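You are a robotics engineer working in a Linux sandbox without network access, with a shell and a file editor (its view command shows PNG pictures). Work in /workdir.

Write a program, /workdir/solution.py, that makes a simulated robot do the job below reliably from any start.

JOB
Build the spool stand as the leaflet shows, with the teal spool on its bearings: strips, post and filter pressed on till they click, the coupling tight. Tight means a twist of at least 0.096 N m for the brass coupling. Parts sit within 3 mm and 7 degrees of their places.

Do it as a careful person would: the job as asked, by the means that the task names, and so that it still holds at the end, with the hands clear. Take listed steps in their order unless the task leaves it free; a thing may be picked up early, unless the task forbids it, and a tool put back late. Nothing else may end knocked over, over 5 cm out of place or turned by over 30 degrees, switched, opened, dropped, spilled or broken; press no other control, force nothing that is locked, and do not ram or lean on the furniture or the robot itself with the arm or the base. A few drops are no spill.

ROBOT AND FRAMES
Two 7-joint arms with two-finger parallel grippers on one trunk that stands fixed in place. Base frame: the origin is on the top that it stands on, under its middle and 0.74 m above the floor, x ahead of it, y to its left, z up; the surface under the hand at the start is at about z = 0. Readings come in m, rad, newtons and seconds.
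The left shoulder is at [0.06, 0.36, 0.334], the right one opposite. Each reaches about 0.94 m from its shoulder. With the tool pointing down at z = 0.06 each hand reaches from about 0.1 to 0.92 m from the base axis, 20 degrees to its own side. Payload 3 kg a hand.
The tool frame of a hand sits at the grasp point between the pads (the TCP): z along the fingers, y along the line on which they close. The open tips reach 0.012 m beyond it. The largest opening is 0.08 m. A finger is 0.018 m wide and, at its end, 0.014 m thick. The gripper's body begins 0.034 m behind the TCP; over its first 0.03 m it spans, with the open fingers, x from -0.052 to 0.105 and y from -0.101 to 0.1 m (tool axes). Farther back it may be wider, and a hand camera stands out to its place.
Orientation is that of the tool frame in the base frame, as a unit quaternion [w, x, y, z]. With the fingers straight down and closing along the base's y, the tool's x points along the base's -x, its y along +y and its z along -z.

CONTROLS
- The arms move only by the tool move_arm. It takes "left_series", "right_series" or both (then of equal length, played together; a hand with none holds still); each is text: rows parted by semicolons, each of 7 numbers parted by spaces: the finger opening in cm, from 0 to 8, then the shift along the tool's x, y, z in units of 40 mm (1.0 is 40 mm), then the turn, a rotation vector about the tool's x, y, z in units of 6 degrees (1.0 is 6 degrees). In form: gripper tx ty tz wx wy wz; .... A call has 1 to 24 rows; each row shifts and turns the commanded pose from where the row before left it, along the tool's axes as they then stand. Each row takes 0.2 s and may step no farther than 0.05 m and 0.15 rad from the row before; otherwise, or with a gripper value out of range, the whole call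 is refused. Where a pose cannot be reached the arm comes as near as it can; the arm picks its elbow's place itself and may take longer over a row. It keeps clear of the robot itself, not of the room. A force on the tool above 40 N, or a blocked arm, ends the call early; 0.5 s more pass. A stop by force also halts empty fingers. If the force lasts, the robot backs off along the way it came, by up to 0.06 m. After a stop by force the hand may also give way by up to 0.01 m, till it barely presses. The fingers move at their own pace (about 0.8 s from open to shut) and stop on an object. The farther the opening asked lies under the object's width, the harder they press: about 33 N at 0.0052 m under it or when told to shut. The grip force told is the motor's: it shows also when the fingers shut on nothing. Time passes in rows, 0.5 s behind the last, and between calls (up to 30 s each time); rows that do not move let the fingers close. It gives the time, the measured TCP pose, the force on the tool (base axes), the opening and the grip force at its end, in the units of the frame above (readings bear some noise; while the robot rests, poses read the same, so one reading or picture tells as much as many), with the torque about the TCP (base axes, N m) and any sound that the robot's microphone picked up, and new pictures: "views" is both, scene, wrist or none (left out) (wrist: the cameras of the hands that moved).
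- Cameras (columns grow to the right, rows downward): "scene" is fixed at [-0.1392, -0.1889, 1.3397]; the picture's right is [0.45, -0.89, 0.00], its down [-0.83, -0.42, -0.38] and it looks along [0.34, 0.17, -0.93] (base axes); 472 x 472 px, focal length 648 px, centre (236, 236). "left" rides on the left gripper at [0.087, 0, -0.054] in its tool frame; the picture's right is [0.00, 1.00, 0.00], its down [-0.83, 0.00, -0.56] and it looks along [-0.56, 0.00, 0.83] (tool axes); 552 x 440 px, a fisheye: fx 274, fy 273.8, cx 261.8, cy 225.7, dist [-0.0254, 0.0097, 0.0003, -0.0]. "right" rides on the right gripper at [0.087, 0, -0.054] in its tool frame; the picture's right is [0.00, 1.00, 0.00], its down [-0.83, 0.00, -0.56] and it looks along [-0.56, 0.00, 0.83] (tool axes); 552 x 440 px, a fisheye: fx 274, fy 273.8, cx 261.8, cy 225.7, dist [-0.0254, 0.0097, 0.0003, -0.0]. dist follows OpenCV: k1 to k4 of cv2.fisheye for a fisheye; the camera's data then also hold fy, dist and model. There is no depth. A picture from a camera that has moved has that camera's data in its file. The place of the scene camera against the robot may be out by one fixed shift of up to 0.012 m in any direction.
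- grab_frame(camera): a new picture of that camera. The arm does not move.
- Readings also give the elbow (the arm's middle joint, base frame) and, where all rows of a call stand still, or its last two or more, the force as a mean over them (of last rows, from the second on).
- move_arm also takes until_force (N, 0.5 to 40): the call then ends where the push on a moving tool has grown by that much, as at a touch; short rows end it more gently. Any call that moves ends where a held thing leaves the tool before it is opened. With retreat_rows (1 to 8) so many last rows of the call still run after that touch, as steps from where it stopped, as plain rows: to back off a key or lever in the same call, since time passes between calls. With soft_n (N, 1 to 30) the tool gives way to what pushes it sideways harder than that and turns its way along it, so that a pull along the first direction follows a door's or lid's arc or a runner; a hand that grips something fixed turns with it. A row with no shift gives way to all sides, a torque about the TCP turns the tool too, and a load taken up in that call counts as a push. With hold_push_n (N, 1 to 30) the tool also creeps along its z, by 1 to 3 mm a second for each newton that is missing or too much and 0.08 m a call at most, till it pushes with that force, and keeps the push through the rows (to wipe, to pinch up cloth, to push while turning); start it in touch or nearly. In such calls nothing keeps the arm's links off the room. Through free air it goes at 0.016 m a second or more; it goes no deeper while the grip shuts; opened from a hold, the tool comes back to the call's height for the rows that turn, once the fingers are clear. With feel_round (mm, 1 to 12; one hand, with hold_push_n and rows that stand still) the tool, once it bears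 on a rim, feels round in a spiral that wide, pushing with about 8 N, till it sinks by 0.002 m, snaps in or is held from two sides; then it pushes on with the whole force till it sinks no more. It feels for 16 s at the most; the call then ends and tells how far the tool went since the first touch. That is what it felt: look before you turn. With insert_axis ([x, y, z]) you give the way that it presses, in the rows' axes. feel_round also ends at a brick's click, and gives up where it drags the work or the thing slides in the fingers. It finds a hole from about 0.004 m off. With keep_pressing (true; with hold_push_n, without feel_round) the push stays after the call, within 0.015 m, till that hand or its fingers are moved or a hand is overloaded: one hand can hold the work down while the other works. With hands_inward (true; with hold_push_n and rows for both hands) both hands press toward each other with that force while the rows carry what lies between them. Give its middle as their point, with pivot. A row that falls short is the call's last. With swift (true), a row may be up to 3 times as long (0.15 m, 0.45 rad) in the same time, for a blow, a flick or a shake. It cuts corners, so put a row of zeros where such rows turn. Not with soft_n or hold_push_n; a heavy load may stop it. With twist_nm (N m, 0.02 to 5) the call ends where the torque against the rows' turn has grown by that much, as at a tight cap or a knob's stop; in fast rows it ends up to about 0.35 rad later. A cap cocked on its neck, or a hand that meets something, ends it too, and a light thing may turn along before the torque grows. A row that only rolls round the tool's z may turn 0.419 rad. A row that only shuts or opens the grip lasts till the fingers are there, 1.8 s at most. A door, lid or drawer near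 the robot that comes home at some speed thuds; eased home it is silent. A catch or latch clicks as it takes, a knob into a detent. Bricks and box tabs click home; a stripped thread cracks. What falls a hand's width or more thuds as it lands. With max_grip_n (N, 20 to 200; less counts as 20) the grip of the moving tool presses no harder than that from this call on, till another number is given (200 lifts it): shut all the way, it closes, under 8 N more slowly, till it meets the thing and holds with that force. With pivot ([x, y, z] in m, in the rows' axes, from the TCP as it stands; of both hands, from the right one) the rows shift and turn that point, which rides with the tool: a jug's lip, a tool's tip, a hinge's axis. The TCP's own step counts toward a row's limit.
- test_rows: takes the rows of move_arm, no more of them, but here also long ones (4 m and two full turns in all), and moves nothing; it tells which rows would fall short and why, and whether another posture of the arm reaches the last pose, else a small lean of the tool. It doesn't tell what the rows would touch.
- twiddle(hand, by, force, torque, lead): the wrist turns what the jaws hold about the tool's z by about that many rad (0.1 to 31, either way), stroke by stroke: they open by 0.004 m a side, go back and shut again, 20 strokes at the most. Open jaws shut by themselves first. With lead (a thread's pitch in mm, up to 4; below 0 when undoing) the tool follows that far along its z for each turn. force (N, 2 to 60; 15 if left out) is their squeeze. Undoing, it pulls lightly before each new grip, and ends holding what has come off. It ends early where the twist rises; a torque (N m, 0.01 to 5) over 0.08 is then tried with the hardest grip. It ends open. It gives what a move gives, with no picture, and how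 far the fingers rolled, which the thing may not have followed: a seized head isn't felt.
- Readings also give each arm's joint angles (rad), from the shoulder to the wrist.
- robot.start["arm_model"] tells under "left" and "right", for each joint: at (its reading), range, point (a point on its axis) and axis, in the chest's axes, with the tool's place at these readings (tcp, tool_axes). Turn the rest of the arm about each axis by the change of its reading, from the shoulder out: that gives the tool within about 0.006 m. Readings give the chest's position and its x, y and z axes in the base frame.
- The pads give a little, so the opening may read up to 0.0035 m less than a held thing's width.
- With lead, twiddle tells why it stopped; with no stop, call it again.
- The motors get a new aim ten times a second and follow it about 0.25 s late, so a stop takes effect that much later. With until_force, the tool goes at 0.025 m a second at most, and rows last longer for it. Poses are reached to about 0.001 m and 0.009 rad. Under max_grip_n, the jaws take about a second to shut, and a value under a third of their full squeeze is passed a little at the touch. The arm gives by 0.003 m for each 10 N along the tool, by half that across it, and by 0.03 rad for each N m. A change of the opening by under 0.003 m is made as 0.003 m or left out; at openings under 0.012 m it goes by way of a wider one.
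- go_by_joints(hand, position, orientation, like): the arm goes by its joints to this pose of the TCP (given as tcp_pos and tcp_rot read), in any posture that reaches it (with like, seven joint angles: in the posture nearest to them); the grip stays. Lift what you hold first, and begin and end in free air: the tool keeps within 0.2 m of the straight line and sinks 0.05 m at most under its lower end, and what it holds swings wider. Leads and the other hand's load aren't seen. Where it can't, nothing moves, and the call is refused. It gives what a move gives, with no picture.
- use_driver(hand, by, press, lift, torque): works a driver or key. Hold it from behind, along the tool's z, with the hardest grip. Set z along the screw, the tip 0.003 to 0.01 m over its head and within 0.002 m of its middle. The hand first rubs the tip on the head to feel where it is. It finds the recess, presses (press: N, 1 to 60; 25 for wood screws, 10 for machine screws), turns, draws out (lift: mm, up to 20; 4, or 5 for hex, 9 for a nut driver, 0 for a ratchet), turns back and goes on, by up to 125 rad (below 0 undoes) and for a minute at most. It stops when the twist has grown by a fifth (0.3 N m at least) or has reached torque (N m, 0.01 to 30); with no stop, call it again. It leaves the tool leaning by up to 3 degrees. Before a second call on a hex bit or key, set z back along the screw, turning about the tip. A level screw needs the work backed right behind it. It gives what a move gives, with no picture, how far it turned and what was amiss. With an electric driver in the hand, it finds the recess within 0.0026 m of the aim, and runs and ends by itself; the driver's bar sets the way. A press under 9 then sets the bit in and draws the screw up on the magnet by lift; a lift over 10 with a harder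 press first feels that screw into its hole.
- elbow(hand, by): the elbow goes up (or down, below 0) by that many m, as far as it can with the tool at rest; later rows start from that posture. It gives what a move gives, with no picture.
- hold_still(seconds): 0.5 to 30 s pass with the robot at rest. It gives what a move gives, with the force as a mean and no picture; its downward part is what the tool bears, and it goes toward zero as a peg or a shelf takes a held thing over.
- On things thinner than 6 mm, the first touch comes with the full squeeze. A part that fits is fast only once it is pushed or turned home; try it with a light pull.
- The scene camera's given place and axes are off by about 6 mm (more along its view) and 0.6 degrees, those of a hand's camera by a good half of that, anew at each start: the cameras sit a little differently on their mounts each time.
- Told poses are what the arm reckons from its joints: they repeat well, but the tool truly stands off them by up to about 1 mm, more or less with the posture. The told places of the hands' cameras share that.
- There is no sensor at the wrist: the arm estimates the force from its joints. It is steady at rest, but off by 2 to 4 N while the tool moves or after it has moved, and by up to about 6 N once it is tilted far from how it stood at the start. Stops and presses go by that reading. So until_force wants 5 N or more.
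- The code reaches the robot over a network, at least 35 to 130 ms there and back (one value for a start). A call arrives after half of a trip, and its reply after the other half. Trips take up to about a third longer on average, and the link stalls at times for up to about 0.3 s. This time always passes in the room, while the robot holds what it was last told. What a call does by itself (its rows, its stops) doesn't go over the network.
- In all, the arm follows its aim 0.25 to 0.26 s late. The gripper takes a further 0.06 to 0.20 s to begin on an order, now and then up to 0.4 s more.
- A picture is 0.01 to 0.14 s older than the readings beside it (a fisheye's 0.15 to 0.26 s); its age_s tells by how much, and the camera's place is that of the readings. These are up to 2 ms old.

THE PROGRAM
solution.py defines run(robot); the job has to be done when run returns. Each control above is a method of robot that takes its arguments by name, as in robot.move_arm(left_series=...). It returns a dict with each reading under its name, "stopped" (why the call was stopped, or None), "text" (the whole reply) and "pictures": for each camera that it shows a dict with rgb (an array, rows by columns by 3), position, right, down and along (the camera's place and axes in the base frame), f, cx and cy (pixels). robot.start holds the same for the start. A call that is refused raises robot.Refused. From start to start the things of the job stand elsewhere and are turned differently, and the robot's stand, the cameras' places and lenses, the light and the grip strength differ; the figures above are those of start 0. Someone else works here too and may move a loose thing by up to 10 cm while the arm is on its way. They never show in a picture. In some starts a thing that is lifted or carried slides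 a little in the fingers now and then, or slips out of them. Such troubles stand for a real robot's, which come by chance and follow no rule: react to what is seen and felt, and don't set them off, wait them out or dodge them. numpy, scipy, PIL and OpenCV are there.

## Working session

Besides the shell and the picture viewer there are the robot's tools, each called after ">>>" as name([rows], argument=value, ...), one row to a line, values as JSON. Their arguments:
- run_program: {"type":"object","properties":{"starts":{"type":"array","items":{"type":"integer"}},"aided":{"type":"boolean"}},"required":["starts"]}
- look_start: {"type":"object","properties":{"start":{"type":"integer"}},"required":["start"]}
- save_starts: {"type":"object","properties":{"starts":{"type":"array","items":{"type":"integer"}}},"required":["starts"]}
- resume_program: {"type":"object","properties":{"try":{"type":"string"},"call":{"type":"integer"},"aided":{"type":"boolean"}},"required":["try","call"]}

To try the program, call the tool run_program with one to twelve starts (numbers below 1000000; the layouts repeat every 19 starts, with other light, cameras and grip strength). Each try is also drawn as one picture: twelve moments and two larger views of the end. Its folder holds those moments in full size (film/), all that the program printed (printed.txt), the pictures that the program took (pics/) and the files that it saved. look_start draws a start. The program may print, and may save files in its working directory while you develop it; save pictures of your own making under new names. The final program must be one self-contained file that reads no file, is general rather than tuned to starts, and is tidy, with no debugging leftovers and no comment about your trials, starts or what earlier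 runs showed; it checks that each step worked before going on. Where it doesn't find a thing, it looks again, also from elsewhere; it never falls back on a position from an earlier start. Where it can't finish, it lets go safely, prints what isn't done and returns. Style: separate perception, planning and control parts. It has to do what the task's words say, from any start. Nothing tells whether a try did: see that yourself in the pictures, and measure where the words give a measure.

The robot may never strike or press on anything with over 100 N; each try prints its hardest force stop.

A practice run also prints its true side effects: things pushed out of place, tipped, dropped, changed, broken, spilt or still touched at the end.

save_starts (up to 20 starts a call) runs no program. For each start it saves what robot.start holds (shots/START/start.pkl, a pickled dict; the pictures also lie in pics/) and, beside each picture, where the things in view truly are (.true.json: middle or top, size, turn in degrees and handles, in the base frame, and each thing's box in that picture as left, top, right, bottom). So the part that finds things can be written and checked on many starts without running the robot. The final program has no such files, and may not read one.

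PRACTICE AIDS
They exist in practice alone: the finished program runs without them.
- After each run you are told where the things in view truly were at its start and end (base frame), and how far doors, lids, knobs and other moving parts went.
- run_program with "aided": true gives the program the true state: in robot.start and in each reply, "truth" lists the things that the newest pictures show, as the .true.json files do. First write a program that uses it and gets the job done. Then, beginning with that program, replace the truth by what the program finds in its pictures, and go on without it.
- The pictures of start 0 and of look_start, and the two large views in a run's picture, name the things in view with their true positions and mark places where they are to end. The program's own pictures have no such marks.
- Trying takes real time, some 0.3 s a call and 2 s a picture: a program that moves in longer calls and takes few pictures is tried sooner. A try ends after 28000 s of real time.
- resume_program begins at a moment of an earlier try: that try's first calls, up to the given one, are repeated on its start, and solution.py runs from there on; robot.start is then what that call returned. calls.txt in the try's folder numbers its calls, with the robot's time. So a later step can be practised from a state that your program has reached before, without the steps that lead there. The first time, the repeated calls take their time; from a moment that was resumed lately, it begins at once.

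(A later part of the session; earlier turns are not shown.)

```bash
cd /workdir; cat dev/src/40_kin.py dev/src/45_grasps.py
```

```text
# ======================================================================================
# Planning: the arms' kinematics, clearances and paths
# ======================================================================================

# Modified Denavit-Hartenberg rows (a, d, alpha) from the shoulder out, and the tool's length.
LINKS = [(0, 0, 0), (0, 0, -np.pi / 2), (0, 0.316, np.pi / 2), (0.0825, 0, np.pi / 2),
         (-0.0825, 0.384, -np.pi / 2), (0, 0, np.pi / 2), (0.088, 0, np.pi / 2)]
TOOL_LENGTH = 0.207
JOINT_ZERO = np.array([0, 0, 0, 0, 0, np.pi, np.pi])

# Balls that cover the links: (link, x, y, z, radius).
LINK_BALLS = np.array([
    (0, 0, -0.07, 0, 0.06), (1, 0, 0, 0.07, 0.06), (1, 0, -0.09, 0.02, 0.06), (1, 0, -0.17, 0, 0.06),
    (2, 0, 0, -0.08, 0.06), (2, 0.04, 0.04, -0.02, 0.06), (2, 0.0825, 0.06, 0, 0.055),
    (3, 0, 0, 0.06, 0.055), (3, -0.05, 0.05, 0.03, 0.06), (3, -0.0825, 0.10, 0, 0.06),
    (4, 0, 0, -0.22, 0.06), (4, 0, 0.05, -0.17, 0.05), (4, 0, 0.08, -0.12, 0.04), (4, 0, 0.085, -0.06, 0.042),
    (4, 0, 0.08, 0, 0.055), (4, 0, 0.035, 0, 0.05), (5, 0, 0, 0, 0.05), (5, 0.045, 0, 0, 0.05),
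    (5, 0.088, 0.045, 0, 0.052), (5, 0.088, -0.01, 0, 0.05), (6, 0, 0, 0.075, 0.047),
    (6, 0.045, 0.02, 0.08, 0.028), (6, 0.045, -0.02, 0.08, 0.028)])
WRIST_BALLS = LINK_BALLS[:, 0] >= 5
ARM_MARGIN = 0.015


class Kinematics:
    """Forward and inverse kinematics of one arm."""

    def __init__(self, side, start):
        model = start["arm_model"][side]
        mirror = np.sign(model["axis"][0][2])
        self.signs = np.array([mirror, 1, mirror, -1, mirror, -1, mirror])
        self.shoulder = np.add(start["chest position"], model["point"][0])
        self.low, self.high = np.array(model["range"]).T

    @staticmethod
    def link(index, angles):
        a, d, alpha = LINKS[index]
        c, s, ca, sa = np.cos(angles), np.sin(angles), np.cos(alpha), np.sin(alpha)
        out = np.zeros((len(angles), 4, 4))
        out[:, 0, 0], out[:, 0, 1] = c, -s
        out[:, 1, 0], out[:, 1, 1], out[:, 2, 0], out[:, 2, 1] = s * ca, c * ca, s * sa, c * sa
        out[:, 1, 2], out[:, 2, 2], out[:, :, 3] = -sa, ca, (a, -d * sa, d * ca, 1)
        return out

    def frames(self, joints):
        """For each posture, the frames of the seven links and of the tool."""
        angles = np.atleast_2d(joints) * self.signs + JOINT_ZERO
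        frame, out = shift(*self.shoulder), []
        for index in range(7):
            frame = frame @ self.link(index, angles[:, index])
            out.append(frame)
        return np.stack(out + [frame @ shift(z=TOOL_LENGTH)], 1)

    def tool(self, joints):
        return self.frames(joints)[0, 7]

    @staticmethod
    def balls(frames):
        links = frames[:, LINK_BALLS[:, 0].astype(int)]
        return np.einsum("nbij,bj->nbi", links[..., :3, :3], LINK_BALLS[:, 1:4]) + links[..., :3, 3]

    def slack(self, joints):
        """How far the nearest joint is from its limit."""
        return np.minimum(joints - self.low, self.high - joints).min(-1)

    def strain(self, joints):
        """How awkward postures are: joints near their limits, the elbow low or stretched, the wrist twisted."""
        room = np.minimum(joints - self.low, self.high - joints)
        room[..., 3] += 0.15
        return ((np.maximum(0.45 - room, 0) ** 2).sum(-1) * 12 + 0.6 * joints[..., 2] ** 2 + 0.12 * joints[..., 4] ** 2
                + 0.08 * joints[..., 0] ** 2 + 6 * np.maximum(1.0 - joints[..., 3], 0) ** 2)

    def postures(self, pose, slack=0.06):
        """Postures that reach the pose, over the last joint's range, the easiest first."""
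        last = np.arange(self.low[6], self.high[6], 0.04) * self.signs[6] + np.pi
        wrist = pose @ shift(z=-TOOL_LENGTH) @ np.linalg.inv(self.link(6, last))
        back = np.einsum("ni,nij->nj", self.shoulder - wrist[:, :3, 3], wrist[:, :3, :3])
        upper, fore = complex(-LINKS[3][0], -LINKS[2][1]), complex(LINKS[4][0], LINKS[4][1])
        cosine = (abs(upper) ** 2 + abs(fore) ** 2 - (back ** 2).sum(1)) / (2 * abs(upper) * abs(fore))
        elbow = np.angle(upper) - np.angle(fore) + np.arccos(np.clip(cosine, -1, 1))
        span = upper * np.exp(-1j * elbow) - fore
        sine = back[:, 2] / (span.real + 1e-12)
        keep = (np.abs(cosine) < 1) & (np.abs(sine) < 1)
        last, wrist, back, elbow, span, sine = (v[keep] for v in (last, wrist, back, elbow, span, sine))
        found = []
        for roll in (np.arcsin(sine), np.pi - np.arcsin(sine)):
            bend = np.arctan2(span.imag, span.real * np.cos(roll)) - np.arctan2(back[:, 1], back[:, 0])
            outer = self.link(3, elbow) @ self.link(4, roll) @ self.link(5, bend)
            r = wrist[:, :3, :3] @ outer[:, :3, :3].transpose(0, 2, 1)
            for s in (1, -1):
                found.append(np.stack([np.arctan2(s * r[:, 1, 2], s * r[:, 0, 2]),
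                                       s * np.arccos(np.clip(r[:, 2, 2], -1, 1)),
                                       np.arctan2(s * r[:, 2, 1], -s * r[:, 2, 0]), elbow, roll, bend, last], 1))
        middle = (self.low + self.high) / 2
        joints = ((np.concatenate(found) - JOINT_ZERO) * self.signs - middle + np.pi) % (2 * np.pi) - np.pi + middle
        joints = joints[self.slack(joints) > slack]
        return joints[np.argsort(self.strain(joints))]

    def follow(self, joints, poses):
        """The postures with which the arm follows the poses by the least joint motion; None where it cannot."""
        out = []
        for pose in poses:
            for _ in range(6):
                frames = self.frames(joints)[0]
                error = np.r_[pose[:3, 3] - frames[7, :3, 3], rotvec(pose[:3, :3] @ frames[7, :3, :3].T)]
                if np.abs(error).max() < 3e-4:
                    break
                axes = frames[:7, :3, 2] * self.signs[:, None]
                jacobian = np.vstack([np.cross(axes, frames[7, :3, 3] - frames[:7, :3, 3]).T, axes.T])
                joints = joints + jacobian.T @ np.linalg.solve(jacobian @ jacobian.T + 1e-4 * np.eye(6), error)
            else:
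                return None
            if self.slack(joints) < 0.02:
                return None
            out.append(joints)
        return np.array(out)


class Clearance:
    """Tells how far one arm, with its hand and load, stays from the room, itself and the other arm."""

    def __init__(self, kinematics, opening, things, load=Boxes(), margin=3 * MM):
        """things: the boxes to avoid; load: boxes in the tool frame."""
        self.kinematics, self.things = kinematics, things
        self.hand = PALM.grown(margin) + finger_boxes(opening) + load
        self.foot = arm_foot(kinematics.shoulder)
        self.far_hand, self.far_balls = Boxes(), np.zeros((0, 4))

    def beside(self, other, joints, with_hand=False):
        """The same, while the other arm stands in that posture; its hand counts for this hand only if told so."""
        both, frames = copy.copy(self), other.kinematics.frames(joints)
        both.far_hand = other.hand.moved(frames[0, 7])
        both.far_balls = np.c_[other.kinematics.balls(frames)[0], LINK_BALLS[:, 4]]
        both.things = self.things + both.far_hand if with_hand else self.things
        return both

    def of_hand(self, tools):
        """Clearance of the hand alone at these tool poses, up to 5 cm."""
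        boxes = tools[:, None] @ self.hand.poses
        things = self.things + self.foot
        reach = np.linalg.norm(self.hand.halves, axis=1)
        near = things.distances(boxes[..., :3, 3]) - reach[:, None] < 0.05
        n, h, t = np.nonzero(near)
        gaps = np.full(len(tools), 0.05)
        if len(n):
            np.minimum.at(gaps, n, box_gaps(boxes[n, h], self.hand.halves[h], things.poses[t], things.halves[t]))
        if len(self.far_balls):
            gaps = np.minimum(gaps, self.hand_to_balls(tools, self.far_balls[None, :, :3], self.far_balls[:, 3]))
        return gaps

    def hand_to_balls(self, tools, centres, radii):
        local = (centres - tools[:, None, :3, 3]) @ tools[:, :3, :3]
        return (self.hand.distances(local).min(-1) - radii).min(-1) - 5 * MM

    def of_arm(self, joints):
        """Clearance of the links in these postures."""
        frames = self.kinematics.frames(joints)
        balls, radii = self.kinematics.balls(frames), LINK_BALLS[:, 4] + ARM_MARGIN
        gaps = ((self.things.near(balls, 0.15) + self.far_hand + TABLE).distances(balls[:, 2:]).min(-1) - radii[2:]).min(-1)
        gaps = np.minimum(gaps, (self.foot.distances(balls[:, 12:]).min(-1) - radii[12:]).min(-1))
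        gaps = np.minimum(gaps, self.hand_to_balls(frames[:, 7], balls[:, :12], LINK_BALLS[:12, 4]))
        pairs = np.linalg.norm(balls[:, WRIST_BALLS, None] - balls[:, None, :4], axis=-1)
        gaps = np.minimum(gaps, (pairs - LINK_BALLS[WRIST_BALLS, 4, None] - LINK_BALLS[:4, 4]).min((1, 2)))
        if len(self.far_balls):
            pairs = np.linalg.norm(balls[:, :, None] - self.far_balls[:, :3], axis=-1)
            gaps = np.minimum(gaps, (pairs - radii[:, None] - self.far_balls[:, 3]).min((1, 2)))
        return gaps

    def from_other_arm(self, joints):
        """How far the arm and its hand stay from the other arm and its hand."""
        frames = self.kinematics.frames(joints)
        balls, hand = self.kinematics.balls(frames)[0], self.hand.moved(frames[0, 7])
        pairs = np.linalg.norm(balls[:, None] - self.far_balls[:, :3], axis=-1) - LINK_BALLS[:, 4:] - self.far_balls[:, 3]
        return min(pairs.min(), (self.far_hand.distances(balls) - LINK_BALLS[:, 4:]).min(), hand.gaps(self.far_hand).min(),
                   (hand.distances(self.far_balls[:, :3]) - self.far_balls[:, 3:]).min())

    def of(self, joints):
        return np.minimum(self.of_arm(joints), self.of_hand(self.kinematics.frames(joints)[:, 7]))


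def arm_foot(shoulder):
    """The fixed column under a shoulder."""
    foot = Boxes.spans((-155, 10, -97, 97, 0, 25), (-155, 72, -48, 48, 0, 140), (-130, 48, -72, 72, 0, 140),
                       (-58, 58, -58, 58, 140, 280))
    return foot.moved(shift(shoulder[0], shoulder[1]))


def waiting_postures(kinematics, rng):
    """Easy postures with the hand in the air on the arm's own side."""
    postures = []
    for _ in range(400):
        place = rng.uniform((0.25, -0.25, 0.18), (0.55, 0.2, 0.45)) * (1, np.sign(kinematics.shoulder[1]), 1)
        tool = shift(*place + (0, kinematics.shoulder[1], 0)) @ turn(z=rng.uniform(-2, 2)) @ DOWN @ turn(y=rng.uniform(0, 0.5))
        postures += list(kinematics.postures(tool, 0.3)[:1])
    return np.array(postures)


def plan_line(clearance, poses, near=None, tries=12):
    """Finds postures for straight moves through the poses; gives (cost, first posture, last posture) or None."""
    kinematics = clearance.kinematics
    way = [poses[0]] + [p for a, b in zip(poses, poses[1:]) for p in between(a, b, 0.015, 0.12)]
    if clearance.of_hand(np.array(way)).min() < 0:
        return None
    ends = kinematics.postures(way[-1])
    if not len(ends) or not len(kinematics.postures(way[0])):
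        return None
    ends = ends[::1 + len(ends) // 60]
    gaps = clearance.of_arm(ends)
    costs = kinematics.strain(ends) + 40 * np.maximum(0.02 - gaps, 0)
    if near is not None:
        costs = costs + 0.25 * np.linalg.norm(ends - near, axis=1)
    tried = []
    for index in np.argsort(costs):
        if gaps[index] < 0 or any(np.abs(ends[index] - q).max() < 0.15 for q in tried):
            continue
        tried.append(ends[index])
        back = kinematics.follow(ends[index], way[::-1])
        if back is not None and clearance.of_arm(back).min() > 0 and kinematics.slack(back).min() > 0.05:
            return costs[index] + 0.3 * kinematics.strain(back[-1]), back[-1], ends[index]
        if len(tried) >= tries:
            break
    return None


def plan_run(clearance, posture, way):
    """The posture at the end of the free part of a straight run from this posture; way is a shift in the base frame."""
    kinematics = clearance.kinematics
    start = kinematics.tool(posture)
    least = min(clearance.of(posture)[0] - 1 * MM, 0.01)
    for tool in between(start, shift(*way) @ start, 0.02, 1):
        onward = kinematics.follow(posture, [tool])
        if onward is None or kinematics.slack(onward[0]) < 0.1 or clearance.of(onward)[0] < least:
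            break
        posture = onward[0]
    return posture


def plan_path(clearance, start, goal, rng, wanted=0.025):
    """Postures between which straight joint moves lead from start to goal; None if none are found."""
    kinematics = clearance.kinematics
    ends = np.array([start, goal])
    end_gaps = np.minimum(clearance.of(ends), wanted) - 2 * MM
    levers = np.array([0.6, 0.6, 0.5, 0.5, 0.25, 0.25, 0.12])

    def free(a, b):
        steps = np.linspace(a, b, 2 + int(np.abs(b - a) @ levers / 0.025))
        away = np.abs(steps[:, None] - ends) @ levers
        needed = np.minimum((end_gaps + 0.06 * away).min(1), wanted)
        return all((clearance.of(steps[k::4]) >= needed[k::4]).all() for k in (2, 0, 1, 3) if len(steps) > k)

    def shorten(path):
        out = [path[0]]
        while len(path) > 1:
            index = next(i for i in range(len(path) - 1, 0, -1) if i == 1 or free(path[0], path[i]))
            path = path[index:]
            out.append(path[0])
        return out

    if free(start, goal):
        return [goal]
    trees = [([start], [-1]), ([goal], [-1])]
    for attempt in range(1500):
        spread = 0.25 + min(attempt / 200, 1.0)
        aim = start + rng.random() * (goal - start) + rng.normal(size=7) * spread - np.array([0, 0.3, 0, 0.2, 0, 0, 0])
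        aim = np.clip(aim, kinematics.low + 0.12, kinematics.high - 0.12)
        if clearance.of(aim)[0] < wanted or kinematics.tool(aim)[2, 3] < 0.12:
            continue
        joined = []
        for nodes, parents in trees:
            index = int(np.argmin(np.abs(np.array(nodes) - aim) @ levers))
            if free(nodes[index], aim):
                nodes.append(aim)
                parents.append(index)
                joined.append(len(nodes) - 1)
        if len(joined) == 2:
            halves = []
            for (nodes, parents), index in zip(trees, joined):
                halves.append([])
                while index >= 0:
                    halves[-1].append(nodes[index])
                    index = parents[index]
            return shorten(halves[0][::-1] + halves[1][1:])[1:]
    return None


# ======================================================================================
# Planning: grasps, hand-overs and places to look from
# ======================================================================================

X, Y, Z = np.eye(3)


class Grasp:
    """Where the tool is in a part's own frame, how wide the part is there, and how far the fingers open for it."""

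    def __init__(self, tip, approach, camera, width, tilt=0.0, spare=8.0):
        """tip: the deepest point of the finger tips, in mm. A tilt above zero, in degrees, raises the camera."""
        raised = 9 * MM * abs(np.sin(tilt * DEG))
        square = from_axes(np.cross(approach, camera), approach, np.multiply(tip, MM))
        self.pose = square @ shift(z=-raised) @ turn(y=tilt * DEG) @ shift(z=-TIP)
        self.width, self.opening, self.tilt = width * MM, min(width + spare, 80) * MM, tilt

    def hand(self, opening):
        return (PALM + WRIST + finger_boxes(opening)).moved(self.pose)


def spins(count):
    return [turn(z=2 * np.pi * k / count) for k in range(count)]


class Handling:
    """How a kind of part is handled: grasps to pick it up, grasps to fit it, and the turns that leave it the same."""

    def __init__(self, picks, holds, symmetries):
        self.picks, self.holds, self.symmetries = picks, holds, symmetries

    def pairs(self):
        """The picks and holds that leave room for each other, with the room between the hands' bodies."""
        for pick, hold in itertools.product(self.picks, self.holds):
            gaps = pick.hand(pick.opening).gaps(hold.hand(hold.opening))
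            room = min(gaps[:-4].min(), gaps[:, :-4].min())
            if gaps.min() > 1.5 * MM and room > 6 * MM:
                yield pick, hold, room


HANDLING = {
    "frame": Handling([Grasp((0, -9.5, 9.5), -Z, -Y, 28, tilt) for tilt in (-10, -20, -30)],
                      [Grasp((0, 1, 4), -Y, s * X, 8, tilt, 7) for s in (1, -1) for tilt in (0, 15, -15)], [UPRIGHT]),
    "bearing": Handling([Grasp((0, 0, -3), -Z, s * X, 22, 0, 6) for s in (1, -1)],
                        [Grasp((0, -10, -4.8), -Y, -Z, 22, tilt, 6) for tilt in (-20, -30)], spins(12)),
    "strip": Handling([Grasp((s * 40, 0, 1.2), -Z, s * X, 28, tilt) for s in (1, -1) for tilt in (-15, -25, -32)],
                      [Grasp((0, 9.5, 4.5), -Y, s * X, 9, 0, 7) for s in (1, -1)], spins(2)),
    "post": Handling([Grasp((0, -7, 24), -Y, -Z, 26, tilt) for tilt in (0, -15, -28)],
                     [Grasp((0, 0, 52), -Z, s * X, 20, tilt) for s in (1, -1) for tilt in (0, 15)], spins(2)),
    "coupling": Handling([Grasp((0, -7, -4), -Y, -Z, 20.8, tilt) for tilt in (-10, -20)],
                         [Grasp((0, 0, 6.5), -Z, s * X, 18) for s in (1, -1)], spins(6)),
    "filter": Handling([Grasp((0, -8, 0), -Y, -Z, 22, tilt) for tilt in (-10, -20)],
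                       [Grasp((0, 0, 12), -Z, s * X, 22) for s in (1, -1)], spins(12)),
}


class Seat:
    """Where a part belongs on its carrier, and the way there: offsets in the carrier's axes, in mm, the farthest first."""

    def __init__(self, carrier, pose, *way):
        self.carrier, self.pose, self.way = carrier, pose, np.array(way) * MM

    def at(self, offset=(0, 0, 0)):
        """The part's pose in the base frame when it stands off its place by that much."""
        return self.carrier.pose() @ shift(*offset) @ self.pose


PICK_HEIGHT = 0.065


def plan_pick(clearance, pose, grasp, symmetries, near=None):
    """The easiest way to come down on a part with this grasp: (cost, symmetry, posture above it), or None."""
    plans = []
    for symmetry in symmetries:
        tool = pose @ symmetry @ grasp.pose
        plan = tool[2, 2] < -0.75 and plan_line(clearance, [shift(z=PICK_HEIGHT) @ tool, tool], near, tries=5)
        if plan:
            plans.append((plan[0], symmetry, plan[1]))
    return min(plans, key=lambda plan: plan[0], default=None)


def plan_fitting(clearance, seat, hold, symmetries):
    """The easiest way to bring a part to its seat; hold is the tool in the part's frame. Gives (cost, symmetry, posture)."""
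    plans = []
    for symmetry in symmetries:
        tools = [seat.at(offset) @ symmetry @ hold for offset in seat.way]
        plan = tools[0][2, 2] < -0.75 and plan_line(clearance, tools, tries=5)
        if plan:
            plans.append((plan[0] + 2 * (1 + tools[0][2, 2]), symmetry, plan[1]))
    return min(plans, key=lambda plan: plan[0], default=None)


def plan_transfers(cell, kinematics, part, seat):
    """The ways to pick the part with one hand and fit it with the other, as (cost, picking side, pick, hold), the best first."""
    handling, plans = HANDLING[part.kind.name], []
    things = cell.obstacles(without=[part])
    for side in SIDES:
        picks = {pick: plan_pick(Clearance(kinematics[side], pick.opening, things), part.pose(), pick, handling.symmetries)
                 for pick in handling.picks}
        holds = {hold: plan_fitting(Clearance(kinematics[OTHER[side]], hold.opening, things), seat, hold.pose, handling.symmetries)
                 for hold in handling.holds if any(picks.values())}
        plans += [(picks[pick][0] + holds[hold][0] + 40 * max(0.025 - room, 0), side, pick, hold)
                  for pick, hold, room in handling.pairs() if picks[pick] and holds[hold]]
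    return sorted(plans, key=lambda plan: plan[0])


def plan_handover(clearances, giver, pick, hold, near, rng, wanted=12):
    """A pose in the air at which one hand can take the part from the other.

    Gives (cost, the part's pose, the giver's posture, the taker's posture before it closes in), or None.
    """
    taker = OTHER[giver]
    found = []
    for attempt in range(4000):
        place = near + rng.normal(size=3) * (0.05, 0.07, 0.03) * (1 + attempt / 1500)
        part = pose_of(Rotation.random(rng=rng).as_matrix(), place)
        tools = {giver: part @ pick.pose, taker: part @ hold.pose}
        if max(tool[2, 2] for tool in tools.values()) > -0.25 or tools["left"][1, 2] > tools["right"][1, 2]:
            continue
        if not all(len(clearances[side].kinematics.postures(tool, 0.3)) for side, tool in tools.items()):
            continue
        away = {side: tool @ shift(z=-HANDOVER_RUN) for side, tool in tools.items()}
        giving = plan_line(clearances[giver], [away[giver], tools[giver]], tries=2)
        taking = giving and plan_line(clearances[taker].beside(clearances[giver], giving[2]), [away[taker], tools[taker]], tries=2)
        if taking:
            found.append((giving[0] + taking[0] + 3 * np.linalg.norm(place - near), part, giving[2], taking[1]))
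        if len(found) >= wanted:
            break
    return min(found, key=lambda plan: plan[0], default=None)


HANDOVER_RUN = 0.055


def viewpoints(target, distances, slants):
    """Tool poses whose camera has the target well in sight, from these distances and angles off the vertical."""
    for yaw, distance, slant, low in itertools.product(np.arange(18) * 20 * DEG, distances, slants, (-15, 0, 15)):
        tilt = 34 + low - slant
        tool = turn(z=yaw) @ DOWN @ turn(y=tilt * DEG)
        if -28 <= tilt <= 40:
            yield shift(*target - apply(tool @ LENS @ turn(x=-low * DEG), (0, 0, distance))) @ tool


def plan_look(clearance, tools, penalty, near, wanted=6):
    """Of the tool poses, one that is easy to reach and has a small penalty; gives its posture or None."""
    tools = np.array(list(tools))
    tools = tools[clearance.of_hand(tools) > 10 * MM]
    options = []
    for tool in tools:
        postures = clearance.kinematics.postures(tool, 0.15)[:40:4]
        if len(postures):
            costs = penalty(tool) + clearance.kinematics.strain(postures) + 0.3 * np.linalg.norm(postures - near, axis=1)
            options.append((costs.min(), postures[np.argsort(costs)]))
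    for _, postures in sorted(options, key=lambda option: option[0]):
        free = clearance.of_arm(postures) > 10 * MM
        if free.any():
            return postures[free][0]
    return None


def frame_seat(base, side):
    attitude = turn(z=np.pi * (side < 0)) @ from_axes(Z, X, ((SLOT_X - PLATE / 2) * MM, 0, (BASE_TOP + SHOULDER) * MM))
    return Seat(base, shift(y=SLOT_Y * MM) @ attitude, (0, 0, 70), (0, 0, 0))


def bearing_seat(frame, end):
    return Seat(frame, shift(end * PIN_X * MM, 0, 13 * MM) @ turn(y=np.pi), (0, 50, 19), (0, 0, 19), (0, 0, 0))


def strip_seat(frame):
    return Seat(frame, shift(z=RIB_TOP * MM), (0, 55, 15), (0, 0, 15))


def post_seat(base):
    return Seat(base, shift(0, SOCKET_Y * MM, 4 * MM), (0, 0, 65), (0, 0, 0))


def coupling_seat(post):
    return Seat(post, shift(z=70 * MM), (0, 0, 50), (0, 0, 0))


def filter_seat(coupling):
    return Seat(coupling, shift(z=16 * MM), (0, 0, 45), (0, 0, 0))
```

```bash
cd /workdir; cat dev/src/60_arm.py dev/src/65_crew.py dev/src/70_skills.py
```

```text
# ======================================================================================
# Control: moving one arm
# ======================================================================================

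class Link:
    """The line to the robot; keeps its latest readings."""

    def __init__(self, robot):
        self.robot = robot
        self.readings = dict(robot.start)

    def call(self, name, **arguments):
        try:
            reply = getattr(self.robot, name)(**arguments)
        except self.robot.Refused as refusal:
            raise Trouble(f"{name} was refused: {refusal}") from None
        self.readings.update(reply)
        return reply


class Arm:
    """One arm: its readings, its grip and its straight and joint moves."""

    def __init__(self, link, side):
        self.link, self.side = link, side
        self.kinematics = Kinematics(side, link.readings)
        self.aim = self.pose            # the commanded pose, as far as it can be told
        self.grip = self.opening        # the opening last commanded

    def reading(self, name):
        return np.array(self.link.readings[f"{self.side}_{name}"])

    @property
    def pose(self):
        return pose_of(Rotation.from_quat(np.roll(self.reading("tcp_rot"), -1)).as_matrix(), self.reading("tcp_pos"))

    @property
    def joints(self):
        return self.reading("joint angles")

    @property
    def opening(self):
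        return float(self.reading("gripper_width"))

    @property
    def force(self):
        return self.reading("wrist_force")

    def play(self, poses, grips=None, **options):
        """Sends the poses as rows; gives the last reply."""
        rows, before = [], self.aim
        for pose, grip in zip(poses, grips or [self.grip] * len(poses)):
            step = inverse(before) @ pose
            numbers = [np.clip(grip * 100, 0, 8), *step[:3, 3] / 0.04, *rotvec(step) / (6 * DEG)]
            rows.append(" ".join(f"{n:.5f}" for n in numbers))
            before, self.grip = pose, grip
        for first in range(0, len(rows), 24):
            reply = self.link.call("move_arm", **{f"{self.side}_series": "; ".join(rows[first:first + 24])}, **options)
            if reply["stopped"]:
                break
        distance, angle = apart(self.pose, before)
        gave_way = reply["stopped"] or "hold_push_n" in options or distance > 12 * MM or angle > 4 * DEG
        self.aim = blend(before, self.pose, 1 if gave_way else 0.4)
        return reply

    def line(self, *goals, step=0.025, rest=0, **options):
        """Moves straight through the goals, by this step for each row."""
        poses = [p for a, b in zip((self.aim, *goals), goals) for p in between(a, b, step, min(0.12, step * 12))]
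        return self.play(poses + [goals[-1]] * rest, **options)

    def reach(self, *goals, **options):
        """A straight move that has to arrive."""
        reply = self.line(*goals, **options)
        distance, angle = apart(self.pose, goals[-1])
        if reply["stopped"] or distance > 5 * MM or angle > 3 * DEG:
            raise Trouble(f"the {self.side} arm ended {distance / MM:.0f} mm short: {reply['stopped']}")

    def creep(self, goal, run):
        """Comes to the goal along the run (a shift in the base frame) in short moves, each of which sharpens the aim."""
        for share in np.linspace(1, 0, 5):
            self.reach(shift(*-share * np.asarray(run)) @ goal, step=0.006)

    def advance(self, vector, step=0.002, **options):
        """Shifts the hand by a vector in the base frame."""
        return self.line(shift(*vector) @ self.aim, step=step, **options)

    def set_grip(self, opening, force=200):
        """Opens or shuts the fingers and waits for them."""
        return self.play([self.aim] * 2, [opening] * 2, max_grip_n=force)

    def swing(self, path):
        """Goes by the joints through these postures, in short legs; a leg that is refused is done in rows."""
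        before = self.joints
        for posture in path:
            legs = int(np.ceil(np.abs((posture - before) / [0.7, 0.6, 0.9, 0.7, 1.2, 1.0, 1.8]).max()))
            for start, joints in itertools.pairwise(np.linspace(before, posture, legs + 1)):
                goal = self.kinematics.tool(joints)
                quaternion = np.roll(Rotation.from_matrix(goal[:3, :3]).as_quat(), 1)
                try:
                    reply = self.link.call("go_by_joints", hand=self.side, position=goal[:3, 3].tolist(),
                                           orientation=quaternion.tolist(), like=joints.tolist())
                except Trouble:
                    self.reach(*self.kinematics.frames(np.linspace(start, joints, 7)[1:])[:, 7])
                    continue
                self.aim = self.pose if reply["stopped"] else goal
                if reply["stopped"]:
                    raise Trouble(f"the {self.side} arm was stopped on its way: {reply['stopped']}")
            before = posture


# ======================================================================================
# Control: both arms in the cell
# ======================================================================================

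CRUISING = 0.19         # the height at which the hands cross the table


class Crew:
    """Both arms and their cameras, with what is known of the cell."""

    def __init__(self, robot):
        self.link = Link(robot)
        self.arms = {side: Arm(self.link, side) for side in SIDES}
        self.kinematics = {side: arm.kinematics for side, arm in self.arms.items()}
        self.lenses = {side: Guess(LENS, (5, 0.6)) for side in SIDES}
        self.cell = Cell({side: arm.pose for side, arm in self.arms.items()})
        self.rng = np.random.default_rng(0)
        self.waiting_postures = {side: waiting_postures(self.kinematics[side], self.rng) for side in SIDES}

    def tools(self, trusted=None):
        """Where the hands are told to be; a fit leaves the trusted one there and takes all else from it."""
        return {side: Guess(arm.pose, (0, 0) if side == trusted else (1.2, 0.15) if trusted else (0.4, 0.08))
                for side, arm in self.arms.items()}

    def look(self, *sides, trusted=None):
        """New views from these hands, taken once the arms have come to rest."""
        self.link.call("hold_still", seconds=0.5)
        tools, openings = self.tools(trusted), {side: arm.opening for side, arm in self.arms.items()}
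        return [View(self.link.call("grab_frame", camera=side)["pictures"][side], side, self.lenses[side], tools, openings)
                for side in sides]

    def clearance(self, side, opening=None, without=(), loaded=True):
        """The clearance of an arm as if the other were not there."""
        part = self.cell.held_by(side)
        load = part.shape.boxes.moved(part.place.pose) if part and loaded else Boxes()
        return Clearance(self.kinematics[side], opening or self.arms[side].opening, self.cell.obstacles(without), load)

    def clearance_now(self, side, **options):
        """The clearance of an arm with the other where it stands."""
        other = OTHER[side]
        return self.clearance(side, **options).beside(self.clearance(other), self.arms[other].joints, with_hand=True)

    def rise(self, side):
        """Lifts a hand that is low straight up, as far as that is free."""
        arm = self.arms[side]
        if arm.pose[2, 3] < CRUISING - 0.03:
            posture = plan_run(self.clearance_now(side), arm.joints, (0, 0, CRUISING - arm.pose[2, 3]))
            lift = arm.kinematics.tool(posture)[2, 3] - arm.pose[2, 3]
            if lift > 0.01:
                arm.line(shift(z=lift) @ arm.aim, step=0.035)

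    def make_way(self, side, postures, wanted=0.07):
        """Takes this arm away from where the other one is going to be in these postures; tells whether it is away."""
        arm, own, other = self.arms[side], self.clearance(side), self.clearance(OTHER[side])
        tests = [own.beside(other, posture) for posture in postures]

        def is_clear(posture):
            return all(test.from_other_arm(posture) > wanted for test in tests)

        if is_clear(arm.joints):
            return True
        self.rise(side)
        now, options = self.clearance_now(side), self.waiting_postures[side]
        for posture in options[np.argsort(arm.kinematics.strain(options) + np.linalg.norm(options - arm.joints, axis=1))]:
            path = is_clear(posture) and now.of(posture)[0] > 0.03 and plan_path(now, arm.joints, posture, self.rng)
            if path:
                arm.swing(path)
                return True
        return False

    def travel(self, side, posture, then=(), make_way=True, run_in=None):
        """Brings an arm to a posture, with room to go on through the tool poses that follow.

        The last stretch is straight: it comes from that shift away, or else from above.
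        """
        arm = self.arms[side]
        goal = arm.kinematics.tool(posture)
        way = [p for a, b in zip((goal, *then), then) for p in between(a, b, 0.03, 0.15)]
        onward = arm.kinematics.follow(posture, way) if way else None
        run_in = (0, 0, max(CRUISING - goal[2, 3], 0)) if run_in is None else run_in
        self.rise(side)
        if make_way:
            before = plan_run(self.clearance(side), posture, run_in)
            ends = [before, posture] + ([] if onward is None else list(onward))
            if not self.make_way(OTHER[side], ends + list(np.linspace(arm.joints, before, 8)[1:-1])):
                self.make_way(OTHER[side], ends, 0.035)
        clearance = self.clearance_now(side)
        path = plan_path(clearance, arm.joints, plan_run(clearance, posture, run_in), self.rng)
        if not path:
            raise Trouble(f"the {side} arm finds no free way")
        arm.swing(path)
        if apart(arm.aim, goal)[0] > 1 * MM:
            arm.reach(goal, step=0.03)

    def go_and_look(self, side, target, distances, slants, penalty=lambda tool: 0, make_way=True):
        """Takes a camera to where it has the target in sight; tells whether there is such a place."""
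        clearance = self.clearance(side) if make_way else self.clearance_now(side)
        posture = plan_look(clearance, viewpoints(target, distances, slants), penalty, self.arms[side].joints)
        if posture is not None:
            self.travel(side, posture, make_way=make_way)
        return posture is not None


def survey(crew):
    """Pictures of the whole table from above, two with each hand."""
    def overhead(side, y):
        crew.arms[side].reach(shift(0.4, y, 0.32) @ DOWN @ turn(y=30 * DEG), step=0.04)
        return crew.look(side)[0]

    left, right = max(0.33, crew.arms["left"].pose[1, 3]), crew.arms["right"].pose[1, 3]
    views = [overhead("right", right - 0.03), overhead("left", max(left - 0.22, right + 0.27)), overhead("left", left)]
    return views + [overhead("right", min(right + 0.18, left - 0.3))]


def calibrate(crew, views):
    """Finds how each camera sits on its hand, by looking at the base from several sides."""
    base = crew.cell.of_kind("base")[0]
    for side in SIDES:
        seen_from = []
        for slants in ((5, 20), (35, 45), (25, 40)):
            def sameness(tool):
                return sum(3 * max(0, 1.6 - apart(tool, other)[1]) for other in seen_from)

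            if crew.go_and_look(side, base.middle(), (0.15, 0.2, 0.27), slants, lambda tool: sameness(tool) + 8 * tool[2, 3]):
                seen_from.append(crew.arms[side].pose)
                views = views + crew.look(side)
    fit(views, [base], crew.cell.parts, (20, 14, 8, 4))
    edges = fit(views, [part for part in crew.cell.parts if part.kind.name in ("base", "frame", "strip")], crew.cell.parts)
    if agreement(edges, base) < 0.7:
        raise Trouble("the pictures of the base do not agree")
    for lens in crew.lenses.values():
        lens.prior, lens.spread = lens.pose, lens.spread * 1e-4
    return views


def take_stock(crew):
    """Finds the room's walls and all parts of the kit."""
    first = crew.look(*SIDES)
    views = survey(crew)
    furnish(crew.cell, views, first)
    for name in ("frame", "strip"):
        loose_parts(crew.cell, KINDS[name], views, 2)
    views = calibrate(crew, views)
    for name, count in (("post", 1), ("bearing", 4), ("filter", 1), ("coupling", 1)):
        loose_parts(crew.cell, KINDS[name], views, count)
    return views


# ======================================================================================
# Control: picking up, handing over and bringing to a seat
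# ======================================================================================

IN_HAND = (2, 0.4, 2, 1.5, 4, 1.5)      # the spread of a thing between the pads


def measure(crew, sides, *bodies, trusted=None, reaches=(9, 5, 2.5, 2)):
    """Takes pictures and fits the bodies to them; gives how well each is borne out."""
    edges = fit(crew.look(*sides, trusted=trusted), bodies, crew.cell.parts, reaches)
    return [agreement(edges, body) for body in bodies]


def grip(crew, side, part, grasp):
    """Shuts the fingers on the part and checks its width."""
    arm = crew.arms[side]
    arm.set_grip(0)
    if abs(arm.opening - grasp.width + 1.5 * MM) > 3.5 * MM:
        raise Trouble(f"the {side} hand shut to {arm.opening / MM:.1f} mm on the {part.kind.name}")


def pick_up(crew, side, part, grasp):
    arm = crew.arms[side]
    clearance = crew.clearance(side, grasp.opening, [part])
    plan = plan_pick(clearance, part.pose(), grasp, HANDLING[part.kind.name].symmetries, arm.joints)
    if not plan:
        raise Trouble(f"the {side} hand cannot get at the {part.kind.name}")
    _, symmetry, posture = plan
    part.hand_to(None, part.pose() @ symmetry, *LYING)
    arm.set_grip(grasp.opening)
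    crew.travel(side, posture, then=[part.pose() @ grasp.pose])
    for height in (PICK_HEIGHT, 0.025):
        arm.reach(shift(z=height) @ part.pose() @ grasp.pose)
        if measure(crew, [side], part.doubt(*LYING), trusted=side)[0] < 0.4:
            raise Trouble(f"the {part.kind.name} is not where it was")
    goal = part.pose() @ grasp.pose
    arm.reach(shift(z=0.025) @ goal, goal, step=0.005, until_force=10)
    grip(crew, side, part, grasp)
    part.hand_to(side, inverse(grasp.pose), *IN_HAND)
    arm.reach(shift(z=0.02) @ goal, step=0.005)
    arm.reach(shift(z=PICK_HEIGHT) @ goal)
    if measure(crew, [side], part)[0] < 0.4:
        raise Trouble(f"the {part.kind.name} is not in the hand")


def hand_over(crew, giver, part, pick, hold):
    taker = OTHER[giver]
    give, take = crew.arms[giver], crew.arms[taker]
    clearances = {giver: crew.clearance(giver), taker: crew.clearance(taker, hold.opening)}
    plan = plan_handover(clearances, giver, pick, hold, np.array([0.36, 0, 0.24]), crew.rng)
    if not plan:
        raise Trouble("there is no room for a hand-over")
    _, pose, giving, taking = plan
    take.set_grip(hold.opening)
    crew.travel(giver, giving, run_in=(0, 0, 0))
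    crew.travel(taker, taking, make_way=False, run_in=-0.08 * (pose @ hold.pose)[:3, 2])
    for distance in (HANDOVER_RUN, 0.028):
        take.reach(part.pose(crew.tools()) @ hold.pose @ shift(z=-distance))
        views = crew.look(*SIDES, trusted=taker)
        if agreement(fit(views, [part.doubt(*IN_HAND)], crew.cell.parts), part) < 0.4:
            raise Trouble(f"the {part.kind.name} is not in the hand")
    goal = part.pose(views[0].tools) @ hold.pose
    take.reach(goal @ shift(z=-0.028), goal, step=0.005, until_force=10)
    grip(crew, taker, part, hold)
    part.hand_to(taker, inverse(hold.pose), *IN_HAND)
    give.set_grip(pick.opening + 4 * MM)
    give.reach(give.aim @ shift(z=-0.02), step=0.005)
    give.reach(give.aim @ shift(z=0.02 - HANDOVER_RUN))
    if measure(crew, SIDES, part, trusted=taker)[0] < 0.4:
        raise Trouble(f"the {part.kind.name} is not in the hand")


def bring(crew, side, part, seat):
    """Takes the held part to the start of its way to the seat."""
    clearance = crew.clearance(side, loaded=False)
    plan = plan_fitting(clearance, seat, inverse(part.place.pose), HANDLING[part.kind.name].symmetries)
    if not plan:
        raise Trouble(f"the {side} hand cannot bring the {part.kind.name} to its place")
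    _, symmetry, posture = plan
    part.hand_to(side, part.place.pose @ inverse(symmetry), *IN_HAND)
    crew.travel(side, posture, then=[seat.at(offset) @ inverse(part.place.pose) for offset in seat.way[1:]])


def fetch(crew, part, seat):
    """Picks the part up and brings it near its seat; gives the side that then holds it, and the grasp."""
    plans = plan_transfers(crew.cell, crew.kinematics, part, seat)
    if not plans:
        raise Trouble(f"there is no way to fetch the {part.kind.name}")
    _, side, pick, hold = plans[0]
    pick_up(crew, side, part, pick)
    hand_over(crew, side, part, pick, hold)
    bring(crew, OTHER[side], part, seat)
    return OTHER[side], hold


def watch(crew, side, target, holder):
    """Takes the free hand to where its camera sees the target from another side than the holder's."""
    own = unit((crew.arms[holder].pose @ LENS)[:3, 3] - target)

    def penalty(tool):
        eye = (tool @ LENS)[:3, 3]
        return 3 * abs(unit(eye - target) @ own) + 12 * np.linalg.norm(eye - target)

    return crew.go_and_look(side, target, (0.15, 0.19, 0.23, 0.28), (45, 55, 65), penalty, make_way=False)
```

```bash
cd /workdir; cat dev/harness.py dev/xlib.py dev/x1.py dev/load.py dev/last.sh dev/t_plan.py dev/mkcells.py
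```

```text
# ---- dev harness ----
import pickle, time, os, traceback
np.set_printoptions(precision=3, suppress=True, linewidth=170)
_log = None
CALLS = [0]
def log(*a):
    global _log
    if _log is None: _log = open('log.txt', 'w')
    print(f"[{CALLS[0]}]", *a, file=_log, flush=True)
exec(open('/workdir/dev/dbg.py').read())
_call = Link.call
def _logged(self, name, **kw):
    try:
        r = _call(self, name, **kw)
    except Trouble as t:
        log('REFUSED', name, t, {k: np.round(v, 3) if isinstance(v, list) else v for k, v in kw.items()}, [np.round(self.readings[s + '_joint angles'], 2) for s in SIDES]); raise
    CALLS[0] += 1
    if name not in ('grab_frame', 'hold_still'):
        sd = kw.get('hand') or ('left' if 'left_series' in kw else 'right')
        extra = [l for l in r['text'].split('\n') if l and not l.startswith(('left_', 'right_', 'clock', 'chest', 'truth')) and 'joints allow' not in l]
        opts = {k: v for k, v in kw.items() if k not in ('left_series', 'right_series', 'position', 'orientation', 'like', 'hand')}
        miss = np.abs(np.array(r[sd + '_joint angles']) - kw['like']).max() if 'like' in kw else 0
        log(f"  t={r['clock']:.1f}", name[:4], sd[0], np.round(np.array(r[sd + '_tcp_pos']) / MM, 1), 'F', np.round(r[sd + '_wrist_force'], 1), f"w{r[sd + '_gripper_width'] / MM:.1f} g{r[sd + '_grasp_force']:.0f}", opts or '', f"miss{miss:.2f}" if miss > 0.1 else '', r['stopped'] or '', *extra)
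    return r
Link.call = _logged
_look = Crew.look
def _looked(self, *sides, **kw):
    V = _look(self, *sides, **kw)
    for v in V:
        v.tag = f"{CALLS[0]:04d}_{v.side}"
    return V
Crew.look = _looked
_View = View.__init__
def _vinit(self, picture, *a):
    _View(self, picture, *a); self.picture = picture
View.__init__ = _vinit
def dump_views(name, V, crew):
    pickle.dump(dict(S=[dict(pic=v.picture, side=v.side, tools={s: t.prior for s, t in v.tools.items()}, openings=v.openings) for v in V], state=state_of(crew)), open(name + '.pkl', 'wb'))
def save_im(name, im): cv2.imwrite(name + '.png', np.ascontiguousarray(im[..., ::-1]))
def state_of(crew):
    c = crew.cell
    return dict(le=c.left_edge, fe=c.far_edge, fx=(c.fixtures.poses, c.fixtures.halves), calls=CALLS[0], rng=pickle.dumps(crew.rng),
                parts=[(p.kind.name, c.parts.index(p.carrier) if isinstance(p.carrier, Body) else p.carrier, p.place.pose, p.place.spread) for p in c.parts],
                lenses={s: (l.pose, l.spread) for s, l in crew.lenses.items()}, arms={s: (a.aim, a.grip) for s, a in crew.arms.items()},
                readings={k: v for k, v in crew.link.readings.items() if k not in ('pictures', 'truth')})
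def checkpoint(crew, name):
    pickle.dump(state_of(crew), open(f'ck_{name}.pkl', 'wb')); log('CHECKPOINT', name); print('ck', name, CALLS[0])
def restored(robot, path):
    d = pickle.load(open(path, 'rb'))
    robot_start = dict(d['readings']); robot_start.update(robot.start)
    class R:
        start = robot_start
        def __getattr__(self, k): return getattr(robot, k)
    crew = Crew(R()); restore_state(crew, d); CALLS[0] = d['calls']
    for s, (aim, grip) in d['arms'].items(): crew.arms[s].aim, crew.arms[s].grip = aim, grip
    return crew
def guarded(body):
    def run(robot):
        box = {}
        try:
            body(robot, box)
        except Exception as e:
            log(traceback.format_exc()); print('failed:', e)
            if 'crew' in box: checkpoint(box['crew'], 'fail')
    return run
_fit = fit
SAVE_FITS = [True]
def fit(views, bodies, others=(), reaches=(9, 5, 2.5, 2)):
    edges = _fit(views, bodies, others, reaches)
    import inspect
    who = [f.function for f in inspect.stack()[1:4]]
    if SAVE_FITS[0] and 'find' not in who and 'find_leaflet' not in who and len(views) <= 4 and all(hasattr(v, 'tag') for v in views):
        os.makedirs('fits', exist_ok=True)
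        for v in views:
            try: save_im('fits/' + v.tag, draw(v, edges, 560))
            except Exception as e: log('draw', e)
        pickle.dump(dict(S=[dict(pic=v.picture, side=v.side, tools={s: t.prior for s, t in v.tools.items()}, openings=v.openings) for v in views], state=state_of(CREW[0])), open('fits/' + views[-1].tag + '.pkl', 'wb'))
        for b in bodies: log('   fit', getattr(getattr(b, 'kind', None), 'name', '?'), f"{agreement(edges, b):.2f}", f"n{sum(len(e.index) for e in edges if e.body is b)}", off(b.place))
        if len(views) > 1: log('   tools', *[s[0] + off(t) for s, t in views[-1].tools.items() if t.spread.max() > 1e-6])
    return edges
CREW = [None]
_Crew = Crew.__init__
def _cinit(self, robot):
    _Crew(self, robot); CREW[0] = self
Crew.__init__ = _cinit
def true_of(crew, word):
    return [(t['centre'], t['yaw'], t['tilt']) for t in crew.link.readings.get('truth', []) if word in t['name']]
def align(crew, side, part, seat, offset, bodies, sides=None, first=True):
    arm = crew.arms[side]
    goal = seat.at(offset) @ inverse(part.place.pose)
    arm.reach(goal, step=0.012)
    part.doubt(.5, .2, .5, 1, 2, 1); bodies[0].doubt(*(LYING if first else (.3, .3, .3, .05, .05, .1)))
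    for b in bodies[1:]: b.place.spread = Guess(b.place.pose, (.2, .2, .1, .2, 1.5, .2)).spread
    return measure(crew, sides or [side], part, *bodies, trusted=side)
def togo(seat, arm, part): log('left to go', pp(inverse(seat.at()) @ arm.pose @ part.place.pose))
def let_go(crew, side, part, seat, hold):
    arm = crew.arms[side]
    arm.set_grip(hold.opening)
    part.hand_to(seat.carrier, seat.pose, 0, 0)
    arm.reach(shift(z=0.02) @ arm.aim, step=0.005); arm.reach(shift(z=0.04) @ arm.aim)
def tr(crew, *words):
    crew.link.call('grab_frame', camera='scene')
    for w in words: log('TRUE', w, true_of(crew, w))

def put_bearing(crew, side, part, seat, hold, base, F):
    arm = crew.arms[side]; n = seat.carrier.pose()[:3, 2]
    at = lambda x, y, z: seat.at((x * MM, y * MM, z * MM)) @ inverse(part.place.pose)
    for f, s in zip(F, (1, -1)): f.place.prior = frame_seat(base, s).pose
    for k in range(4):
        align(crew, side, part, seat, (0, 0.03, 0.019), [base, *F])
        before = base.pose()
        arm.reach(at(0, 0, 22), step=0.01); arm.line_up(at(0, 0, 15.8), -0.008 * n); togo(seat, arm, part)
        arm.advance(-0.0065 * n, 0.001); togo(seat, arm, part)
        pin = apply(seat.at(), (0, 0, 0))
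        measure(crew, [side], base.doubt(3, 3, .1, .02, .02, 2), *F, trusted=side, reaches=(15, 9, 5, 2.5))
        moved = (pin - apply(seat.at(), (0, 0, 0))) @ n
        log('RESULT pushed', moved / MM)
        if moved < 2.5 * MM:
            arm.advance(-n * ((arm.pose @ part.place.pose)[:3, 3] - seat.at()[:3, 3]) @ np.outer(n, n) * -1 if False else -n * (((arm.pose @ part.place.pose)[:3, 3] - seat.at()[:3, 3]) @ n + 0.001), 0.002)
            togo(seat, arm, part)
            return let_go(crew, side, part, seat, hold)
        arm.advance(0.012 * n); arm.reach(shift(z=0.03) @ arm.aim)
    raise Trouble('bearing')
def peek(crew, holder, part, cam):
    """cam: camera pose in the part's frame."""
    class G: pass
    a, b = G(), G(); a.pose = inverse(part.place.pose); b.pose = cam @ inverse(LENS)
    o = OTHER[holder]
    plan = plan_handover({holder: crew.clearance(holder), o: crew.clearance(o)}, holder, a, b, np.array([0.36, 0, 0.26]), crew.rng, 3)
    if not plan: return log('no peek')
    crew.travel(holder, plan[2], run_in=(0, 0, 0)); crew.travel(o, plan[3], make_way=False, run_in=(0, 0, 0))
    crew.arms[o].reach(plan[1] @ b.pose)
    measure(crew, SIDES, part.doubt(*IN_HAND), trusted=holder)
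    crew.arms[o].reach(plan[1] @ b.pose @ shift(z=-0.06))
def relook(crew, side, part, base, F, wide=False):
    for f, s in zip(F, (1, -1)):
        keep = f.place.pose; f.hand_to(base, shift(s * 0.0008, 0, 0.001) @ frame_seat(base, s).pose @ turn(x=1.3 * DEG), 1, .5, .7, .5, 2, .7); f.place.pose = keep
    return measure(crew, SIDES, part.doubt(.5, .2, .5, 1, 1, 1), base.doubt(*(LYING if wide else (1, 1, .3, .05, .05, .5))), *F, trusted=side)
def dither(arm, a, b, cycles, radius, u, v, rows=5):
    N = cycles * rows
    P = [shift(*radius * min(1, (k + 1) / rows, (N - 1 - k) / 3) * (np.cos(2 * np.pi * k / rows) * u + np.sin(2 * np.pi * k / rows) * v)) @ blend(a, b, (k + 1) / N) for k in range(N)]
    return arm.play(P)
@guarded
def run(robot, box):
    crew = box['crew'] = restored(robot, '/workdir/runs/022_start15/ck_spicked.pkl'); CALLS[0] = 453
    cell = crew.cell; base = cell.of_kind('base')[0]; F = cell.of_kind('frame')
    for f, s in zip(F, (1, -1)): f.hand_to(base, frame_seat(base, s).pose, 0, 0)
    part = cell.held_by('left'); side = 'right'; arm = crew.arms[side]
    seat = strip_seat(F[0])
    tool = inverse(part.place.pose); s = np.sign(tool[0, 3])
    log('pick', pp(tool))
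    options = []
    for sym in spins(2):
        t = sym @ tool; s = np.sign(t[0, 3])
        hold = Grasp((-s * 38.5, 9.5, 4.5), -Y, s * X, 9, -10, 7)
        plan = plan_fitting(Clearance(crew.kinematics[side], hold.opening, cell.obstacles()), seat, hold.pose, [UPRIGHT])
        log(s, plan and plan[0])
        if plan: options.append((plan[0], sym, hold))
    _, sym, hold = min(options, key=lambda o: o[0])
    part.hand_to('left', inverse(sym @ tool), *IN_HAND)
    pick = Grasp((0, 0, 0), -Z, X, 28); pick.pose = sym @ tool
    hand_over(crew, 'left', part, pick, hold)
    bring(crew, side, part, seat)
    at = lambda y, z: seat.at((0, y * MM, z * MM)) @ inverse(part.place.pose)
    measure(crew, [side], base.doubt(*LYING), trusted=side)
    arm.reach(at(20, 14), step=0.012); measure(crew, [side], base.doubt(*LYING), trusted=side)
    arm.reach(at(0, 14), step=0.012)
    crew.arms['left'].set_grip(0.08)
    log('watch', watch(crew, 'left', seat.at()[:3, 3], side))
    relook(crew, side, part, base, F)
    checkpoint(crew, 'watched')
import glob,pickle,json,time,sys
sys.path.insert(0,'/workdir/dev')
for _f in sorted(glob.glob('/workdir/dev/src/*.py')): exec(compile(open(_f).read(),_f,'exec'))
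np.set_printoptions(precision=3,suppress=True,linewidth=170)
from vis import wr,grid,gain
def start(i): return pickle.load(open(f'/workdir/shots/{i}/start.pkl','rb'))
def truth(i):
    out=[]
    for c in ('scene','left','right'):
        for t in json.load(open(f'/workdir/shots/{i}/pics/000_{c}.true.json'))['things']:
            if not any(o['name']==t['name'] and o['centre']==t['centre'] for o in out): out.append(t)
    return out
exec(open('/workdir/dev/dbg.py').read())
def offline(path):
    d=pickle.load(open(path,'rb'))
    class R: start=d['readings']
    crew=Crew(R()); restore_state(crew,d)
    for s,(aim,grip) in d['arms'].items(): crew.arms[s].aim,crew.arms[s].grip=aim,grip
    return crew
#!/bin/bash
# last.sh [from call] : log of the newest run
d=$(ls -d /workdir/runs/* | tail -1); echo $d
awk -v n=${1:-0} '/^\[[0-9]+\]/{c=substr($1,2)+0} c>=n' $d/log.txt | grep -v '^ *[~^]*$' | cut -c1-${2:-220}
exec(open('dev/load.py').read())
for i in map(int,sys.argv[1:]):
    s=start(i); K={k:Kinematics(k,s) for k in SIDES}; c=cell_of(i); base=c.of_kind('base')[0]; out=[]; t0=time.time()
    def go(part,seat):
        P=plan_transfers(c,K,part,seat)
        if P: out.append(f"{part.kind.name[:2]}:{P[0][1][0]}{P[0][0]:.1f}")
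        else:
            h=HANDLING[part.kind.name]; th=c.obstacles([part])
            pk=''.join(sd[0] for sd in SIDES if any(plan_pick(Clearance(K[sd],g.opening,th),part.pose(),g,h.symmetries) for g in h.picks))
            pl=''.join(sd[0] for sd in SIDES if any(plan_fitting(Clearance(K[sd],g.opening,th),seat,g.pose,h.symmetries) for g in h.holds))
            out.append(f"{part.kind.name[:2]}:XX({pk}/{pl})")
        part.hand_to(seat.carrier,seat.pose,0,0)
    F=c.of_kind('frame')
    for f,sd in zip(F,(1,-1)): go(f,frame_seat(base,sd))
    for b,(f,e) in zip(c.of_kind('bearing'),itertools.product(F,(1,-1))): go(b,bearing_seat(f,e))
    for st,f in zip(c.of_kind('strip'),F): go(st,strip_seat(f))
    po,co,fi=(c.of_kind(k)[0] for k in ('post','coupling','filter'))
    go(po,post_seat(base)); go(co,coupling_seat(po)); go(fi,filter_seat(co))
    print(i,' '.join(out),f"{time.time()-t0:.0f}s",flush=True)
exec(open('dev/load.py').read())
out={}
for i in range(19):
    S=pickle.load(open(f'data/survey{i}.pkl','rb')); V,_=mkviews(S)
    cell=Cell(S[0]['tools']); furnish(cell,V[2:],V[:2])
    for k,n in (('frame',2),('strip',2),('post',1),('bearing',4),('filter',1),('coupling',1)):
        f=loose_parts(cell,KINDS[k],V[2:],n)
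        T=truth(i); nm={'frame':'side frame','bearing':'ball bearing'}.get(k,k)
        d=[min([np.linalg.norm(b.middle()[:2]-t['centre'][:2]) for t in T if nm in t['name']],default=9) for b in f]
        if len(f)<n or max(d)>0.012: print(i,k,d,[np.round(b.middle(),3) for b in f])
    out[i]=dict(le=cell.left_edge,fe=cell.far_edge,fx=(cell.fixtures.poses,cell.fixtures.halves),parts=[(p.kind.name,p.pose()) for p in cell.parts])
pickle.dump(out,open('data/cells.pkl','wb'))
```

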